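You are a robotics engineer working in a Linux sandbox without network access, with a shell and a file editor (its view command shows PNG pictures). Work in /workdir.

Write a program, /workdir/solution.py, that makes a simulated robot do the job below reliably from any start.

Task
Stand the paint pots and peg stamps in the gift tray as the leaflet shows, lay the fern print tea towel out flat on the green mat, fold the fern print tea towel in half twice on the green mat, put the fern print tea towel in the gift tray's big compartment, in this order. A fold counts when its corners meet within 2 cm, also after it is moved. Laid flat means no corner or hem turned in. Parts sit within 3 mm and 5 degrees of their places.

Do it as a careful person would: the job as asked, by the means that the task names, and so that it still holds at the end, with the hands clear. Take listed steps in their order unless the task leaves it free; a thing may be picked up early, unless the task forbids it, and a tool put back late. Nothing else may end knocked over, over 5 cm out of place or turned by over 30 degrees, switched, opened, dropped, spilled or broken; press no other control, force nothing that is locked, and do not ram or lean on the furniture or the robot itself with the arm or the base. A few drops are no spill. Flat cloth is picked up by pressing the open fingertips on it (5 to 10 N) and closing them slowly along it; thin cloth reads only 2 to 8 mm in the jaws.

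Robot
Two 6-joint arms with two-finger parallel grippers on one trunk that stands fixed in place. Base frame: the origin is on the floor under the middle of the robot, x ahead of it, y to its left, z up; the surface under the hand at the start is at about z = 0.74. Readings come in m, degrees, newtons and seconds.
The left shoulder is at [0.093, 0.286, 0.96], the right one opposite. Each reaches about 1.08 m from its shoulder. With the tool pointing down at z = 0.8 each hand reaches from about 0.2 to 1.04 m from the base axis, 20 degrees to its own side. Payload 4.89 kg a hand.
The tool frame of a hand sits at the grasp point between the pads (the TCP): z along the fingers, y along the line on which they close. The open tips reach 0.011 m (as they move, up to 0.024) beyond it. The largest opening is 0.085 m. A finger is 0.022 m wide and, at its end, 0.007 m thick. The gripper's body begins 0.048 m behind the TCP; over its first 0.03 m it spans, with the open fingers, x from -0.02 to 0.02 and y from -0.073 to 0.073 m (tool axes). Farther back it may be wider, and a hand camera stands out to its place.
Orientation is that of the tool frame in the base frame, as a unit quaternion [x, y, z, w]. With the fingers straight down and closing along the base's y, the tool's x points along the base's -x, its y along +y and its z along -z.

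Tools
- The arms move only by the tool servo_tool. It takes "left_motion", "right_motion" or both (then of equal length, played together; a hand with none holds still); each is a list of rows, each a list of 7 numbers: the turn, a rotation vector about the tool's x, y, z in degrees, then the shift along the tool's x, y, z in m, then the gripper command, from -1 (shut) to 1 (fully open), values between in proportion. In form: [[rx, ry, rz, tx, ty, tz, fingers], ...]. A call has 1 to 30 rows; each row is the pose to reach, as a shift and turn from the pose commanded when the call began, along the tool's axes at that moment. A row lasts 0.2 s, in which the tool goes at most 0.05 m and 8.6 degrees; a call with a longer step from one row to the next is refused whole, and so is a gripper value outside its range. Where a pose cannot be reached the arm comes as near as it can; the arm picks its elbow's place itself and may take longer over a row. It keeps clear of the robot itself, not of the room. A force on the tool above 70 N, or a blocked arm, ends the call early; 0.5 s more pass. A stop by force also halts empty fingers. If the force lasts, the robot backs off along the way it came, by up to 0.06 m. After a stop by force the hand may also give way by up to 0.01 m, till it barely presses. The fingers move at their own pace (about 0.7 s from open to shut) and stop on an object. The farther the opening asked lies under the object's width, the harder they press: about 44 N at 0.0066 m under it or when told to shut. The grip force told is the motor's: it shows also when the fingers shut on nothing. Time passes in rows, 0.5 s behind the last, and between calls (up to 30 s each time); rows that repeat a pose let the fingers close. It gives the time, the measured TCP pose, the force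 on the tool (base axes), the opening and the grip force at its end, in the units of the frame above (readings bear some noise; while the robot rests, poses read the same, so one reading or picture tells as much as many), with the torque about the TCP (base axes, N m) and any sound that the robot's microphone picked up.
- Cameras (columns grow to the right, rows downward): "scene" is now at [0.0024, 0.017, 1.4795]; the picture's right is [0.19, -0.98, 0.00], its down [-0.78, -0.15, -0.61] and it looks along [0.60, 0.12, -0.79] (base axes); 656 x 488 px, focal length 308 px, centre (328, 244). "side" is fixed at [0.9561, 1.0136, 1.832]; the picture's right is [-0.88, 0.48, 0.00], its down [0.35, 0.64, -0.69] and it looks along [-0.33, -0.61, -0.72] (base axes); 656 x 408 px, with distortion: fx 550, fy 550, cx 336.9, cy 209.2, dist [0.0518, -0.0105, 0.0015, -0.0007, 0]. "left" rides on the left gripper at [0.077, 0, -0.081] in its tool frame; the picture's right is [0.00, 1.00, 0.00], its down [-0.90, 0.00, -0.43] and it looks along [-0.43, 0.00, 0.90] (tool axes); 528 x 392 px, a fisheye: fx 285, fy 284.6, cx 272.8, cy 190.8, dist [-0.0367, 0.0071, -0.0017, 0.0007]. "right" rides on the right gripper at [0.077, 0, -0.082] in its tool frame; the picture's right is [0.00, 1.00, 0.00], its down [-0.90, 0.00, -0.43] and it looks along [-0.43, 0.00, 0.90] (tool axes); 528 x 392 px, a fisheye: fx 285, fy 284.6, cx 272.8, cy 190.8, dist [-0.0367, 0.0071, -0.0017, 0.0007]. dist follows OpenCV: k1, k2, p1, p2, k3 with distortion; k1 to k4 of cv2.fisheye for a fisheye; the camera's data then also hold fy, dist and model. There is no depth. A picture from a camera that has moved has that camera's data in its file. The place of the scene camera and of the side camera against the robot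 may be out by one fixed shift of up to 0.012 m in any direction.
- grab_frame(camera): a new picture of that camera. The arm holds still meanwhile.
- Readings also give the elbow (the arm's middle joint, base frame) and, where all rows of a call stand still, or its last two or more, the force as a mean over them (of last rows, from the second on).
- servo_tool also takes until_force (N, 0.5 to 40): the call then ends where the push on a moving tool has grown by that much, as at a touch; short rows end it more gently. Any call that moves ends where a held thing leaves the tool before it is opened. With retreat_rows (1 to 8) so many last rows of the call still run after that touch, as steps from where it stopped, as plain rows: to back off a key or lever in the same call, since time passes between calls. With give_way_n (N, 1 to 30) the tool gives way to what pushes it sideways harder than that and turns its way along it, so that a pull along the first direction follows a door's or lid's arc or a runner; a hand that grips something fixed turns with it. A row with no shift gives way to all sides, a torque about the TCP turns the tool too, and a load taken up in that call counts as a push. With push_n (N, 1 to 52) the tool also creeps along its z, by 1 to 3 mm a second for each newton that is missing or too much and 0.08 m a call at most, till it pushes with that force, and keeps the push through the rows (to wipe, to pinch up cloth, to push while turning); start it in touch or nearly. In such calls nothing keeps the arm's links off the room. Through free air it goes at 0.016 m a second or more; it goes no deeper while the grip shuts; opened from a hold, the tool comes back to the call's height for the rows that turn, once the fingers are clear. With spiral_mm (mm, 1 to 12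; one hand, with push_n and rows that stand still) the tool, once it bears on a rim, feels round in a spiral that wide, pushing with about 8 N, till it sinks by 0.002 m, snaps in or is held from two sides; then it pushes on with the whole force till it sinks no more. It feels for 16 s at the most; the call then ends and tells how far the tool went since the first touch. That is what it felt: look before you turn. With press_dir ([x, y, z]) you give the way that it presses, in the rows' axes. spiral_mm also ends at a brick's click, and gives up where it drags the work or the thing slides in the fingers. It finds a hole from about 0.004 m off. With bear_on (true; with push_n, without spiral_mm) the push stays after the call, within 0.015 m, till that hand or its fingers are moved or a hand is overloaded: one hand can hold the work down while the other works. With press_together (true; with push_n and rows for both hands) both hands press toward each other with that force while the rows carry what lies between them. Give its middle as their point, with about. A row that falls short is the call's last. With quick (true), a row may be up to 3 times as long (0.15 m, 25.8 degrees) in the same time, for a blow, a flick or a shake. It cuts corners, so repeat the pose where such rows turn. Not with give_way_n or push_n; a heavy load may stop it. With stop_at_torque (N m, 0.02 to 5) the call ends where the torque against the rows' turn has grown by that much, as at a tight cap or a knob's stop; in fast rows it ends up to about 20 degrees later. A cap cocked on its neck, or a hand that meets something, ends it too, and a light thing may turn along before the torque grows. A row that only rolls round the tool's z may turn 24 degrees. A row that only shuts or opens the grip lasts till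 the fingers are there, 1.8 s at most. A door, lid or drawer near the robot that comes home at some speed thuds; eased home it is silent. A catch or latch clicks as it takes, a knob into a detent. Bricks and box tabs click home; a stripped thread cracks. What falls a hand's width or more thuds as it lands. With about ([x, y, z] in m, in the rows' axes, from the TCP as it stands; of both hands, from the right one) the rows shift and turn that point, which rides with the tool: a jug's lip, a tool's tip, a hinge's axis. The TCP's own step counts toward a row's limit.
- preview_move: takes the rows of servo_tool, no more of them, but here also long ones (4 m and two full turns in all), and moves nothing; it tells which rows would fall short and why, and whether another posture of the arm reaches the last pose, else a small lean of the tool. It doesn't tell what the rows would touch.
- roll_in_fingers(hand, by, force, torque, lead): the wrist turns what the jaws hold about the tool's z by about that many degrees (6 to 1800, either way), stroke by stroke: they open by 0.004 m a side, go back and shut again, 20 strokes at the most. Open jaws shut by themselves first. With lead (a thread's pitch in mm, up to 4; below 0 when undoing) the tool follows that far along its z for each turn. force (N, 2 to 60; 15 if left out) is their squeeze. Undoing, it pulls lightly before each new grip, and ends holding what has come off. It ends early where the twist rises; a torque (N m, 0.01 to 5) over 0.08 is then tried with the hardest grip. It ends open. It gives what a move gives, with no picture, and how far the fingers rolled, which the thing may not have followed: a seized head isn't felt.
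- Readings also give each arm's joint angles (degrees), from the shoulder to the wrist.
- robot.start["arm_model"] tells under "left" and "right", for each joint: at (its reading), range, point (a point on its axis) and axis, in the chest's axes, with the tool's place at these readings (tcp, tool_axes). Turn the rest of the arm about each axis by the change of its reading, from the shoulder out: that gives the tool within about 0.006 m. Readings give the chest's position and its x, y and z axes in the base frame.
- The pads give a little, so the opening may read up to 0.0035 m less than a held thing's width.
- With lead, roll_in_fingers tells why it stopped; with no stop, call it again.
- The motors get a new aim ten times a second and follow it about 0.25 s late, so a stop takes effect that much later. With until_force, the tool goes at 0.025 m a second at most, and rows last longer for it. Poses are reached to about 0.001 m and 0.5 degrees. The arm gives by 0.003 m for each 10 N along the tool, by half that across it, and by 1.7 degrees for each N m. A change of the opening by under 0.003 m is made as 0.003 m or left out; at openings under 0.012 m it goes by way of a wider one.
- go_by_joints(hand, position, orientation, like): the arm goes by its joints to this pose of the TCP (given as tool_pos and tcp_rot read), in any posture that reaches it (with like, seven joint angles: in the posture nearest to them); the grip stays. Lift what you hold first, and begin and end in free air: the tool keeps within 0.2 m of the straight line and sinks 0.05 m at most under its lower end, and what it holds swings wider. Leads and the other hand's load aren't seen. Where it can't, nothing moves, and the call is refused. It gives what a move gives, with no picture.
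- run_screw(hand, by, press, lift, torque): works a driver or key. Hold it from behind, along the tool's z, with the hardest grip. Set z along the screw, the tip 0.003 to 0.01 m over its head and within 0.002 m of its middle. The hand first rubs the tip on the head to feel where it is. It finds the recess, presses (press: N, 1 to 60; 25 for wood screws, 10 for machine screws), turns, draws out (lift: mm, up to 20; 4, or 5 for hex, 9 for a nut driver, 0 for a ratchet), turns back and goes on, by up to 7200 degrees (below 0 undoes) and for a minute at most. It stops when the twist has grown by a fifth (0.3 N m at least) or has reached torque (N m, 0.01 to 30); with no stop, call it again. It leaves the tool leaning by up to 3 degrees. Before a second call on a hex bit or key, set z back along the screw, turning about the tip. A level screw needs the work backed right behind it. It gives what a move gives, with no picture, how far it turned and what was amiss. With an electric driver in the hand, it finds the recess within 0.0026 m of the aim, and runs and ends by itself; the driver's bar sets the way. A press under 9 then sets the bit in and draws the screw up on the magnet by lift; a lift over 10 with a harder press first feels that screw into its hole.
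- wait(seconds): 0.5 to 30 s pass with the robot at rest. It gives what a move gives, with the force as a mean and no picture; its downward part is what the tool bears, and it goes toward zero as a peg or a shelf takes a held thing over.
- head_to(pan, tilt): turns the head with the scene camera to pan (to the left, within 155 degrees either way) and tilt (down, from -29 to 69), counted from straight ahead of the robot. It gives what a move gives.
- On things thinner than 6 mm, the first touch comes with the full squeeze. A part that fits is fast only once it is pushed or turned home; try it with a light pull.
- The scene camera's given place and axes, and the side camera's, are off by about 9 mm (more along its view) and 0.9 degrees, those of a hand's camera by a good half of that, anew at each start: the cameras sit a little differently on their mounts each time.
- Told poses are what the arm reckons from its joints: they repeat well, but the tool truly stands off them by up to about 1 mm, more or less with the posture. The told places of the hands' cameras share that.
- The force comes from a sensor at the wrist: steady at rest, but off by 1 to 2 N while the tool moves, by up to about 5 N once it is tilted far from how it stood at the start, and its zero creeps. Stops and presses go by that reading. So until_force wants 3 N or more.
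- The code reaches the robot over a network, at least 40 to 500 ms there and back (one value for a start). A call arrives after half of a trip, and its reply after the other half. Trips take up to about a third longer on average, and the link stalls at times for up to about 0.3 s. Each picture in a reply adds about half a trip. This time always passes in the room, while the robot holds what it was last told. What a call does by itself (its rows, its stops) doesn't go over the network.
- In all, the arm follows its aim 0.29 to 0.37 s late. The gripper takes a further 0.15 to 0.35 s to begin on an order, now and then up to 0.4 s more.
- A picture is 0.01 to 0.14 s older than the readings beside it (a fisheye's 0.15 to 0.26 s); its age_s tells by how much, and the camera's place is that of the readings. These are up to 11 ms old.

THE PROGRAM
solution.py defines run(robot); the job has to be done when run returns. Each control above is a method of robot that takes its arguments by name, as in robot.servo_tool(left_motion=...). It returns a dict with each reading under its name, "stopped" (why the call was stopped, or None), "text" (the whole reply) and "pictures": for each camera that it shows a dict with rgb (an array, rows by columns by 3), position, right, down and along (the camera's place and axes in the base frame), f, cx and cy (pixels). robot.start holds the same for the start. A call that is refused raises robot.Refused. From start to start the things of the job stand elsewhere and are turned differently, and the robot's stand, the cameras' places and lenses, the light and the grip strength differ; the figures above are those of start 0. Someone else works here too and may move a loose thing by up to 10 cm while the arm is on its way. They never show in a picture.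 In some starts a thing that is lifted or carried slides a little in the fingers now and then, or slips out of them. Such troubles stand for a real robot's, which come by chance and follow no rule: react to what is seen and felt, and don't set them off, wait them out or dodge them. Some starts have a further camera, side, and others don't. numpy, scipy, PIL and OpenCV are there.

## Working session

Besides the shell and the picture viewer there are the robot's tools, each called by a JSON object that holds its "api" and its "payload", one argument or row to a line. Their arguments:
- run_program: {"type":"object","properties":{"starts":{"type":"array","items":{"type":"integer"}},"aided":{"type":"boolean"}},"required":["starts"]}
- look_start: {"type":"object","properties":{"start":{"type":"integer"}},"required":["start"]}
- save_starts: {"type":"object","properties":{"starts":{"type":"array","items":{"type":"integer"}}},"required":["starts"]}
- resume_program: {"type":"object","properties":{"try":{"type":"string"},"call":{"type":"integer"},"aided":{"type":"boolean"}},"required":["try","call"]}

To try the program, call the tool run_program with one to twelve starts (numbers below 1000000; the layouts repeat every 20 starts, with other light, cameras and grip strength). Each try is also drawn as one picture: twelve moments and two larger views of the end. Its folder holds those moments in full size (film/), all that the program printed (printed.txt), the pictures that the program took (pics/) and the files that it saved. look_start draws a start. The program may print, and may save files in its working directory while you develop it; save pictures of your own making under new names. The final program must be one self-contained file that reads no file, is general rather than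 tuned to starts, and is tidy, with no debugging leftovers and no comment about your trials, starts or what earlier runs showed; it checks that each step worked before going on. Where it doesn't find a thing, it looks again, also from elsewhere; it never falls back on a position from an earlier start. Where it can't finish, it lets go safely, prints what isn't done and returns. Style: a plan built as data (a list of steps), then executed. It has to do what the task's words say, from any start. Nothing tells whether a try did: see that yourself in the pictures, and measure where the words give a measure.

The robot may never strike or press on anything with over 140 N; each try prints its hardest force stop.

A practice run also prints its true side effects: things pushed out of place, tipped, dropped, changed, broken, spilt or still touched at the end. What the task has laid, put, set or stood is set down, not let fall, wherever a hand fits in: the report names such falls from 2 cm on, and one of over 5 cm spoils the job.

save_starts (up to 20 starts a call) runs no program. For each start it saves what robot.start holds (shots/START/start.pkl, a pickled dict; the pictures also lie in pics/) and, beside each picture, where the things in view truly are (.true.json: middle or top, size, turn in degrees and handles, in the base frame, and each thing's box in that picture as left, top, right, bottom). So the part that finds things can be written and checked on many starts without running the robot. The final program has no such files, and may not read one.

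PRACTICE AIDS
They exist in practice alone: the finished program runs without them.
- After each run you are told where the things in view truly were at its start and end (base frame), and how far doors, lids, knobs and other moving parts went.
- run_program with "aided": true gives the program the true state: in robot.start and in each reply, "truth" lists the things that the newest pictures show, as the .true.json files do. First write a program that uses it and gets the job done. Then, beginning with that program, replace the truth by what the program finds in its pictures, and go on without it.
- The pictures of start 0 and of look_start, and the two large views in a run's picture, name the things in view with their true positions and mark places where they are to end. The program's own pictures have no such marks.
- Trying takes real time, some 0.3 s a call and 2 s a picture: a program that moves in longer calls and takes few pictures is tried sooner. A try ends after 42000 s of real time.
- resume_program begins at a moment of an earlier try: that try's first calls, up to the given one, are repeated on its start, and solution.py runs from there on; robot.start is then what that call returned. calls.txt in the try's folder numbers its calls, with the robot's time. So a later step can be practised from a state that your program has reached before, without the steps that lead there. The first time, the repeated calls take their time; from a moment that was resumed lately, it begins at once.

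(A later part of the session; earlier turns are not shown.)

View /workdir/dev/m.png

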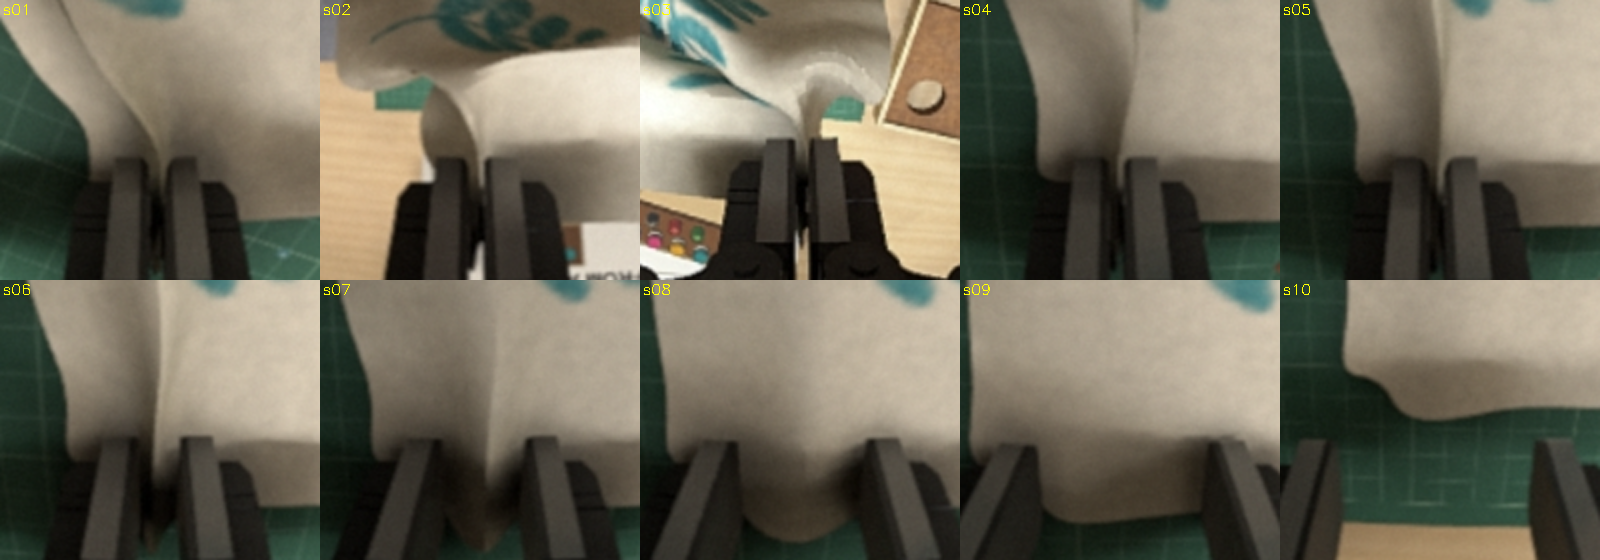

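```bash
cd /workdir && cat src/f_tray.py src/h_pack.py; sed -n 60,110p src/d_mat.py
```

```text
# ---------------------------------------------------------------- finding the tray

INSERT_TOP = TABLE + 0.02
TRAY_FLOOR = TABLE + 0.006
TRAY_RIM = TABLE + 0.028
TRAY_HALF = np.array([0.13, 0.16])
COMPARTMENT = np.array([0.0, -0.06])
PLAY = 0.001  # by how much a hole's radius exceeds its part's

# the leaflet's plan: each part's hole in the tray's axes, seen from above with the insert at the top
HOLES = {
    "teal pot": (-0.09, 0.124), "yellow pot": (-0.03, 0.124), "pink pot": (0.03, 0.124), "blue pot": (0.09, 0.124),
    "green stamp": (-0.06, 0.064), "red stamp": (0.0, 0.064), "black stamp": (0.06, 0.064)}


class Tray(Mat):
    """The gift tray; its own y axis points from the big compartment to the insert."""

    def __init__(self, centre, yaw):
        super().__init__(centre, yaw, TRAY_HALF, TRAY_RIM)

    def hole(self, name):
        return self.point(HOLES[name])


def sight_tray(pictures, around):
    """The tray, roughly, from the pattern of its brown insert, or None."""
    chart = Chart(around, 0.42, 0.004)
    brown, seen = 0.0, 0.0
    for picture in pictures:
        red, green, blue = np.moveaxis(chart.view(picture, smooth(picture), INSERT_TOP), -1, 0)
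        clear = chart.view(picture, picture.clear.astype(np.float32), INSERT_TOP)
        brown = brown + clear * np.clip((red / (green + 1) - 1.18) / 0.14, 0, 1) * (blue < green) * (red < 1.8 * green)
        seen = seen + clear
    brown = np.where(seen > 0.5, brown / np.maximum(seen, 0.5), 0.3).astype(np.float32)
    patch = Chart([0, 0], 0.17, chart.cell)
    best, found = 0.45, None
    for yaw in range(0, 360, 4):
        local = Tray([0, 0], yaw).local(patch.points)
        inside = (np.abs(local) < [0.125, 0.06]).all(-1)
        solid = inside.copy()
        for name, hole in HOLES.items():
            solid &= np.linalg.norm(local + [0, 0.095] - hole, axis=-1) > PARTS[name][0][0]
        plain = (np.abs(local - [0, -0.02]) < [0.133, 0.088]).all(-1) & ~solid
        pattern = (solid / solid.sum() - 0.5 * (plain & inside) / (plain & inside).sum()
                   - 0.5 * (plain & ~inside) / (plain & ~inside).sum())
        _, score, _, corner = cv2.minMaxLoc(cv2.matchTemplate(brown, pattern.astype(np.float32), cv2.TM_CCORR))
        if score > best:
            best, found = score, Tray(chart.point(corner) + 0.17 - Tray([0, 0], yaw).point([0, 0.095]), yaw)
    return found


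def fit_tray(tray, picture, empty):
    """The tray fitted to the rims of the empty holes, and for each one in view the share of its rim that fits."""
    image = np.ascontiguousarray(smooth(picture, 0.6)[..., 1])
    spokes = np.array([direction(a) for a in range(0, 360, 6)])
    clear = picture.clear.astype(np.float32)
    empty = [n for n in empty if picture.sample(clear, picture.project(at(tray.hole(n) + 0.015 * spokes, INSERT_TOP))).mean() > 0.8]
    shares = {}
    for reach in (7, 4, 2, 2):
        rows, gaps, names = [], [], []
        for name in empty:
            centre, radius = tray.hole(name), PARTS[name][0][0] + PLAY
            rim = at(centre + radius * spokes, INSERT_TOP)
            beyond = np.linalg.norm(picture.on_plane(picture.project(rim), TRAY_FLOOR) - centre, axis=1) - radius
            floor = at(centre + (radius - 0.0003) * spokes, TRAY_FLOOR + 0.0005)
            for points, keep, sign in ((rim, beyond < -0.001, -1), (floor, beyond > 0.001, -1), (rim, beyond > 0.003, 1)):
                keep = keep & (picture.sample(clear, picture.project(points)) > 0.99)
                if keep.any() and (sign < 0 or reach < 4):
                    pixels, _, rise = find_edges(picture, sign * image, points[keep], at(spokes[keep], 0.0), reach)
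                    offset = picture.on_plane(pixels, points[0, 2]) - points[keep, :2]
                    good = rise > 4 + 0.06 * picture.sample(image, pixels)
                    gaps.append((offset * spokes[keep]).sum(1)[good] * 1000)
                    rows.append(np.c_[spokes[keep], spokes[keep] @ left_of(centre - tray.centre), np.full(keep.sum(), sign * 0.001)][good] * 1000)
                    names += [name if sign < 0 else ""] * good.sum()
        if len(names) < 20:
            return tray, {}
        rows, gaps = np.concatenate(rows), np.concatenate(gaps)
        weights = np.ones(len(gaps))
        for _ in range(10):
            change = np.linalg.solve(rows.T * weights @ rows + np.diag([1e3, 1e3, 2e3, 10]), rows.T * weights @ gaps)
            weights = 1 / (1 + ((gaps - rows @ change) / (0.12 * reach)) ** 2)
        tray = Tray(tray.centre + change[:2], tray.yaw + np.degrees(change[2]))
        fits = np.abs(gaps - rows @ change) < 0.6
        shares = {name: float((fits & (np.array(names) == name)).sum() / len(spokes)) for name in empty}
    return tray, shares


# ---------------------------------------------------------------- standing the parts in the tray

BITE = 0.02  # how far the fingertips reach down a standing part
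LEANS = (-50.0, 40.0)  # the tool's pitch before and after it turns a part over by a right angle
SKIM = 0.012  # how far a carried part clears what is under it
SWEEP = (("right", (0.02, -0.4), (0.04, -0.27)), ("right", (0.04, -0.1), (0.02, 0.04)),
         ("left", (0.04, 0.12), (0.02, 0.26)), ("left", (0.04, 0.4), (0.02, 0.54)),
         ("right", (-0.1, -0.5), (0.1, -0.52)), ("right", (-0.1, -0.2), (0.12, -0.18)))


def cheapest_path(chart, cost, start, goal):
    """The cheapest way over a chart, as a smooth line of closely spaced points."""
    cells = np.arange(cost.size).reshape(cost.shape)
    pairs = [(cells[:, :-1], cells[:, 1:], 1.0), (cells[:-1], cells[1:], 1.0),
             (cells[:-1, :-1], cells[1:, 1:], 1.414), (cells[:-1, 1:], cells[1:, :-1], 1.414)]
    first, second = (np.concatenate([pair[k].ravel() for pair in pairs]) for k in (0, 1))
    lengths = np.concatenate([np.full(pair[0].size, pair[2]) for pair in pairs])
    graph = coo_matrix((lengths * (cost.flat[first] + cost.flat[second]), (first, second)), (cost.size,) * 2)
    following = csgraph.dijkstra(graph, False, chart.lookup(cells, goal), return_predecessors=True)[1]
    path = [chart.lookup(cells, start)]
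    while following[path[-1]] >= 0:
        path.append(following[path[-1]])
    points = np.r_[[start] * 6, chart.points.reshape(-1, 2)[path[1:-1]], [goal] * 6]
    return ndimage.gaussian_filter1d(points, 1.3, axis=0, mode="nearest")


class Packer:
    """Gets the parts upright, hands them from the right hand to the left by way of the mat, and seats them."""

    def __init__(self, bench):
        self.bench, self.rig = bench, bench.rig
        self.chart = self.covered = self.relay = None

    def levels(self, spot):
        """The (height, depth in a hole) that a part may rest at, at a spot; none off the table."""
        mat, tray = self.bench.mat, self.bench.tray
        ahead, aside = mat.local(spot)
        if not -0.23 < ahead < 0.26 or abs(aside) > 0.7:
            return []
        if (np.abs(tray.local(spot)) < tray.half).all():
            on_insert = tray.local(spot)[1] > 0.03
            return [(INSERT_TOP, 0.0), (TRAY_FLOOR, INSERT_TOP - TRAY_FLOOR)] if on_insert else [(TRAY_FLOOR, 0.0)]
        return [(TABLE, 0.0)] + [(TABLE + BOARD, 0.0)] * int(aside < 0.01 - mat.half[1])

    def notice(self, pictures):
        """Notes the loose parts that the pictures show, and gives their names."""
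        bench, seen = self.bench, []
        for name in PARTS:
            if name not in bench.packed:
                taken = [bench.loose[n].centre[:2] for n in seen] + [bench.tray.hole(n) for n in bench.packed]
                part = sight_part(name, pictures, lambda spot: self.levels(spot) * all(distance(spot, t) > 0.024 for t in taken),
                                  bench.loose.get(name))
                if part is not None:
                    bench.loose[name] = part
                    seen.append(name)
        return seen

    def search(self, name):
        """Looks the table over, beginning where the part was last known."""
        bench = self.bench
        last = bench.loose.pop(name, None)
        sweep = list(SWEEP)
        if last is not None:
            sweep.sort(key=lambda view: distance(bench.mat.point(np.mean(view[1:], axis=0)), last.centre[:2]))
        for hand, *spots in sweep:
            if name in self.notice([bench.look(hand, bench.mat.point(spot)) for spot in spots]):
                return
        raise Trouble(f"the {name} isn't to be seen")

    def find_tray(self):
        bench, pictures = self.bench, []
        for spot in ((0.0, 0.42), (0.06, 0.52), (-0.08, 0.36)):
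            pictures.append(bench.look("left", bench.mat.point(spot), 0.34))
            bench.tray = sight_tray(pictures, bench.mat.point([0, 0.4]))
            if bench.tray is not None:
                return
        raise Trouble("the tray isn't to be seen")

    def obstacles(self, but):
        """(middle, radius) of the other parts."""
        bench = self.bench
        circles = [(p.centre[:2], p.radius + 0.009 * p.lying) for n, p in bench.loose.items() if n != but]
        return circles + [(bench.tray.hole(n), PARTS[n][0][0]) for n in bench.packed if n != but]

    def finger_room(self, name, spot, yaw):
        """The least gap between the other parts and the fingers, opened round this part."""
        inner = PARTS[name][0][0] + 0.009
        gaps = [0.012]
        for middle, radius in self.obstacles(name):
            along, across = np.abs((middle - spot) @ turn("z", yaw)[:2, :2])
            gaps.append(np.hypot(max(along - 0.011, 0), max(across - inner - 0.013, inner - across, 0)) - radius)
        return min(gaps)

    def best_yaw(self, hand, name, spots, yaws):
        """The yaw with most room for fingers and arm at all the spots, or None where the hand can't get there."""
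        def merit(yaw):
            room = min(self.rig.room(hand, at(s, z), tool(yaw)) for s in spots for z in (TABLE + 0.03, CRUISE))
            return min(self.finger_room(name, s, yaw) for s in spots) - 2e-5 * abs(yaw) - (room < 4)

        yaw = max(yaws, key=merit)
        return yaw if merit(yaw) > -0.5 else None

    def grasp_yaw(self, hand, part):
        if part.lying:
            yaws = [y for y in (wrap(heading(part.axis)), wrap(heading(-part.axis))) if abs(y) < 120]
        else:
            yaws = range(-90, 91, 10)
        return self.best_yaw(hand, part.name, [part.centre[:2]], yaws)

    def hover(self, hand, name):
        """Brings the hand over the part and measures it from there; None if it isn't as it was."""
        bench, rig = self.bench, self.rig
        for _ in range(4):
            known = bench.loose[name]
            yaw = self.grasp_yaw(hand, known)
            if yaw is None:
                return None
            bench.travel(hand, at(known.centre, known.centre[2] + known.rise + 0.055), tool(yaw), 2 * known.radius + 0.018)
            picture = rig.picture(hand)
            if name not in self.notice([picture]):
                self.search(name)
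                return None
            part = bench.loose[name]
            if part.lying != known.lying:
                return None
            turned = abs(wrap(heading(part.axis) - yaw, 180)) if part.lying else 0
            if distance(part.centre, known.centre) < 0.014 and turned < 15 and (
                    self.finger_room(name, part.centre[:2], yaw) > 0.002 or self.grasp_yaw(hand, part) == yaw):
                return top_end(part, picture), yaw
        return None

    def take(self, hand, part, place, axes):
        """Comes in along the fingers, grips the part and checks that it is held."""
        rig = self.rig
        back = np.clip((rig.aim[hand][0][2] - place[2]) / -axes[2, 2], 0.04, 0.08)
        if rig.go(hand, (place - back * axes[:, 2], axes), (place,), step=0.02, rest=1):
            raise Trouble(f"the way to the {part.name} is blocked")
        rig.grip(hand, 2 * part.radius - 0.006)
        if abs(rig.width(hand) - 2 * part.radius + 0.001) > 0.0035:
            raise Trouble(f"the fingers missed the {part.name}")

    def heights(self, name):
        """Per cell of the chart, how high a carried part has to be to clear what is there."""
        bench, points = self.bench, self.chart.points
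        heights = np.where(bench.mat.local(points)[..., 1] < 0.04 - bench.mat.half[1], BOARD, 0.0)
        heights[(np.abs(bench.tray.local(points)) < bench.tray.half + 0.04).all(-1)] = TRAY_RIM - TABLE
        for middle, radius in self.obstacles(name):
            heights[np.linalg.norm(points - middle, axis=-1) < radius + 0.036] = BOARD + POT[1]
        heights[ndimage.distance_transform_edt(~self.covered) * self.chart.cell < 0.03] = 0.075
        return heights

    def carry(self, hand, part, goal, axes, foot):
        """Carries the part low round what is in the way; foot is the TCP's height with the part on the table."""
        rig, (start, start_axes) = self.rig, self.rig.aim[hand]
        heights = self.heights(part.name)
        brink = np.maximum(np.abs(self.bench.mat.local(self.chart.points)[..., 0]) - 0.13, 0)
        path = cheapest_path(self.chart, 1 + 100 * heights + 1500 * brink ** 2, start[:2], goal)
        levels = ndimage.maximum_filter1d(self.chart.lookup(heights, path), 5)
        steps = np.r_[0, np.cumsum(np.linalg.norm(np.diff(path, axis=0), axis=1))]
        levels = (levels - 1.2 * np.abs(steps[:, None] - steps)).max(1) + foot + SKIM
        picks = np.searchsorted(steps, np.linspace(0, steps[-1], 2 + int(steps[-1] / 0.025))[1:-1]).tolist() + [-1]
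        poses = [(at(path[k], levels[k]), between(start_axes, axes, (n + 1) / len(picks))) for n, k in enumerate(picks)]
        self.bench.make_way(hand, goal)
        self.still_held(hand, part, rig.go(hand, (at(start, max(levels[0], start[2] + SKIM)),), *poses, rest=1))

    def still_held(self, hand, part, stopped):
        """Checks the hold after a move, and notes where to look for the part."""
        self.bench.loose[part.name] = Part(part.name, at(self.rig.pose(hand)[0], TABLE + part.height / 2))
        if stopped or self.rig.width(hand) < 2 * part.radius - 0.003:
            raise Trouble(f"the {part.name} didn't get there")

    def lower(self, hand, z, force=4.0):
        """Lowers the hand gently till what it holds touches, at most to z; tells whether it touched."""
        return bool(self.rig.go(hand, (at(self.rig.aim[hand][0], z),), step=0.0025, until_force=force))

    def release(self, hand, part):
        rig = self.rig
        rig.grip(hand, 2 * part.radius + 0.016)
        place, axes = rig.aim[hand]
        rig.go(hand, (place - 0.05 * axes[:, 2],), step=0.025)

    def survey(self, name):
        """Maps what the towel covers, and keeps a bare spot on the mat where the hands pass parts on."""
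        bench = self.bench
        chart = self.chart = Chart(bench.mat.centre, np.array([0.25, 0.75]), 0.008)
        local = bench.mat.local(chart.points)
        on_mat = (np.abs(local) < bench.mat.half - 0.01).all(-1)
        picture = bench.look("left", bench.mat.point([0.05, 0.04]), 0.34)
        seen = chart.view(picture, picture.clear.astype(np.float32), TABLE) > 0.99
        covered = on_mat & seen & ~is_mat(chart.view(picture, smooth(picture, 1.5), TABLE))
        self.covered = closed(largest(opened(covered, 1)), 3)
        room = ndimage.distance_transform_edt(~self.covered & (seen | ~on_mat)) * chart.cell
        for middle, radius in self.obstacles(name):
            room = np.minimum(room, np.linalg.norm(chart.points - middle, axis=-1) - radius)
        if self.relay is not None and chart.lookup(room, self.relay) > 0.07:
            return
        merit = np.minimum(room, 0.11) - 0.15 * np.linalg.norm(local - [-0.08, 0.12], axis=-1)
        merit[(np.abs(local) > bench.mat.half - [0.08, 0.11]).any(-1)] = -1
        for index in np.argsort(-merit.ravel())[:1000:5]:
            self.relay = chart.points.reshape(-1, 2)[index]
            if all(self.rig.room(h, at(self.relay, CRUISE), tool()) > 12 for h in HANDS):
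                return
        raise Trouble("there is no free spot on the mat")

    def righting_yaw(self):
        """The way a part has to lie at the relay spot for the left hand to turn it over."""
        def merit(yaw):
            poses = [(at(self.relay, z), tool(yaw, pitch)) for pitch in LEANS for z in (TABLE + 0.03, TABLE + 0.1)]
            return min([22] + [self.rig.room("left", place - 0.06 * axes[:, 2], axes) for place, axes in poses]) - 0.1 * yaw

        return max((0, 15, 30, 45, 60), key=merit)

    def pick_up(self, hand, part, yaw):
        """Takes a part from above; gives the TCP's height with the part's underside on the table."""
        foot = TABLE + tip_reach(2 * part.radius) + (0.0115 if part.lying else part.height - BITE)
        yaw += wrap(heading(part.axis) - yaw, 180) * part.lying
        self.take(hand, part, at(part.centre, foot + part.centre[2] - part.rise - TABLE), tool(yaw))
        return foot

    def pass_on(self, hand, part, yaw):
        """Moves a part to the relay spot; a lying one is laid ready to be turned over."""
        foot = self.pick_up(hand, part, yaw)
        yaw = self.righting_yaw() if part.lying else yaw
        self.carry(hand, part, self.relay, tool(yaw), foot)
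        self.lower(hand, foot - 0.006)
        self.release(hand, part)
        self.bench.loose[part.name] = Part(part.name, at(self.relay, TABLE + part.rise), at(direction(yaw), 0.0) if part.lying else UP)

    def turn_over(self, part):
        """Takes a part aslant and turns it by a right angle: a lying one upright, an upturned one on its side."""
        rig, yaw = self.rig, self.righting_yaw()
        yaw += wrap(heading(part.axis) - yaw, 180) * part.lying
        first, last = (tool(yaw, pitch) for pitch in LEANS[::-1 if part.axis[:2] @ direction(yaw) < -0.5 else 1])
        turning = last @ first.T
        toward_hand = -unit(at(first[:, 2], 0.0))
        offset = 0.011 * toward_hand + 0.008 * UP if part.lying else 0.008 * toward_hand + 0.011 * UP
        after = Part(part.name, at(part.centre, TABLE), turning @ part.axis)
        place = after.centre + after.rise * UP + turning @ offset
        rig.go("left", (part.centre + offset - 0.075 * first[:, 2] + 0.02 * UP, first))
        self.take("left", part, part.centre + offset, first)
        stopped = rig.go("left", (part.centre + offset + 0.022 * UP,), (place + 0.016 * UP, last), rest=1)
        self.still_held("left", part, stopped)
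        self.lower("left", place[2] - 0.006)
        self.release("left", part)
        rig.rise("left", TABLE + 0.11)
        self.bench.loose[part.name] = after.shifted([0, 0, after.rise, 0])

    def sight_hole(self, part, yaw, foot):
        """Carries the part to just beside its hole, and measures the hole from there."""
        bench, rig, name = self.bench, self.rig, part.name
        for _ in range(4):
            self.carry("left", part, bench.tray.hole(name) + 0.038 * direction(yaw), tool(yaw), foot)
            tray, shares = fit_tray(bench.tray, rig.picture("left"), [n for n in HOLES if n not in bench.packed])
            if shares.get(name, 0) > 0.35 and np.median(list(shares.values())) > 0.2:
                moved, bench.tray = distance(tray.hole(name), bench.tray.hole(name)), tray
                if moved < 0.008:
                    return tray.hole(name)
            else:
                self.still_held("left", part, bench.travel("left", at(bench.tray.centre + [0.08, 0], TABLE + 0.24), tool()))
                bench.tray = sight_tray([rig.picture("left")], bench.tray.centre) or bench.tray
        raise Trouble(f"the {name}'s hole isn't to be seen")

    def insert(self, part, yaw):
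        """Takes a standing part with the left hand and seats it in its hole; tells whether it sits there."""
        bench, rig, name = self.bench, self.rig, part.name
        foot = self.pick_up("left", part, yaw)
        yaw = self.best_yaw("left", name, [bench.tray.hole(name)], [yaw] + list(range(-90, 91, 15))) or 0
        hole = self.sight_hole(part, yaw, foot)
        seat = foot + TRAY_FLOOR - TABLE
        stopped = rig.go("left", (at(hole, rig.aim["left"][0][2]),), (at(hole, seat + 0.026),), step=0.02, rest=1)
        self.still_held("left", part, stopped)
        self.lower("left", seat - 0.005)
        if rig.pose("left")[0][2] > seat + 0.006:
            rig.go("left", (None,), rest=2, push_n=10, spiral_mm=4)
        self.release("left", part)
        bench.loose[name] = self.seated(name)
        rig.go("left", (at(hole + 0.015 * direction(yaw), TRAY_FLOOR + part.height + 0.06),), rest=1)
        return self.is_seated(name, rig.picture("left"))

    def seated(self, name):
        return Part(name, at(self.bench.tray.hole(name), TRAY_FLOOR + PARTS[name][0][1] / 2), UP, INSERT_TOP - TRAY_FLOOR)

    def is_seated(self, name, picture):
        part, share = fit_edges(self.seated(name), [picture])
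        score, area = cover(part, picture, colour_votes(picture, name))
        return share > 0.45 and score > 0.1 * area and distance(part.centre, self.seated(name).centre) < 0.003

    def advance(self, name):
        """Does the next thing that the part needs; tells whether it is in its hole now."""
        bench = self.bench
        if name not in bench.loose:
            self.search(name)
        known = bench.loose[name]
        hand = "left" if bench.mat.local(known.centre)[1] > -0.1 and self.grasp_yaw("left", known) is not None else "right"
        sight = self.hover(hand, name)
        if sight is None:
            return False
        part, yaw = sight
        upright = part.axis[2] > 0.5
        if upright and part.sunk and distance(part.centre[:2], bench.tray.hole(name)) < 0.004:
            return True
        if hand == "left" and upright and not (np.abs(bench.tray.local(part.centre)) < bench.tray.half).all():
            return self.insert(part, yaw)
        askew = part.lying and abs(wrap(heading(part.axis) - self.righting_yaw(), 180)) > 15
        if hand == "left" and distance(part.centre[:2], self.relay) < 0.03 and not askew:
            self.turn_over(part)
        else:
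            self.pass_on(hand, part, yaw)
        return False

    def pack(self, name):
        """Stands one part in its hole."""
        bench = self.bench
        if bench.tray is None:
            self.find_tray()
        self.survey(name)
        for _ in range(20):
            try:
                if self.advance(name):
                    bench.packed.append(name)
                    del bench.loose[name]
                    return
            except Trouble as trouble:
                print(f"{trouble}; looking again")
                bench.let_go()
                self.survey(name)
                self.search(name)
        raise Trouble(f"the {name} isn't in its hole")


def largest(mask):
    labels, count = ndimage.label(mask)
    return labels == 1 + np.argmax(np.bincount(labels.ravel())[1:]) if count else mask


def find_edges(picture, image, points, outward, reach):
    """Pixels of the steepest rise of image along outward, within reach pixels of the points; also the ways."""
    pixels = picture.project(points)
    ways = picture.project(points + 0.001 * outward) - pixels
    ways /= np.maximum(np.linalg.norm(ways, axis=1, keepdims=True), 1e-9)
    steps = np.arange(-reach - 1, reach + 1.01, 0.5)
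    profiles = picture.sample(image, pixels[:, None] + steps[:, None] * ways[:, None])
    slopes = profiles[:, 4:] - profiles[:, :-4]
    best, row = np.clip(slopes.argmax(1), 1, slopes.shape[1] - 2), np.arange(len(points))
    before, peak, after = slopes[row, best - 1], slopes[row, best], slopes[row, best + 1]
    shift = np.clip(0.5 * (before - after) / np.minimum(before - 2 * peak + after, -1e-6), -1, 1)
    return pixels + (steps[best + 2] + 0.5 * shift)[:, None] * ways, ways, peak


class Mat:
    """The green mat: its middle, turn, half sizes and height."""

    def __init__(self, centre, yaw, half, z):
        self.centre, self.yaw, self.half, self.z = np.array(centre, float), float(yaw), np.array(half, float), z

    def point(self, local):
        return self.centre + np.asarray(local, float) @ turn("z", self.yaw)[:2, :2].T

    def local(self, points):
        return (np.asarray(points, float)[..., :2] - self.centre) @ turn("z", self.yaw)[:2, :2]

    def border(self):
        """Points along the four sides, with each one's outward normal in the mat's own axes."""
        normals = np.repeat([[1, 0], [-1, 0], [0, 1], [0, -1]], 50, axis=0)
        along = np.tile(np.linspace(-0.96, 0.96, 50), 4)[:, None] * np.abs(normals[:, ::-1])
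        return self.point((normals + along) * self.half), normals


def sight_mat(pictures):
    """The mat, roughly, or None."""
    chart = Chart([0.7, 0.0], np.array([0.5, 0.7]), 0.004)
    green = np.any([is_mat(chart.view(p, smooth(p), TABLE)) for p in pictures], axis=0)
    green = largest(opened(closed(green, 1), 3))
    if green.sum() * chart.cell ** 2 < 0.05:
        return None
    centre, size, yaw = cv2.minAreaRect(chart.points[green].astype(np.float32))
    return Mat(centre, wrap(yaw, 90), np.roll(size, int(round(yaw / 90))) / 2, TABLE)


def white_balance(pictures, mat):
    grid = np.stack(np.meshgrid(*[np.linspace(-0.95, 0.95, 40)] * 2), -1) * mat.half
```

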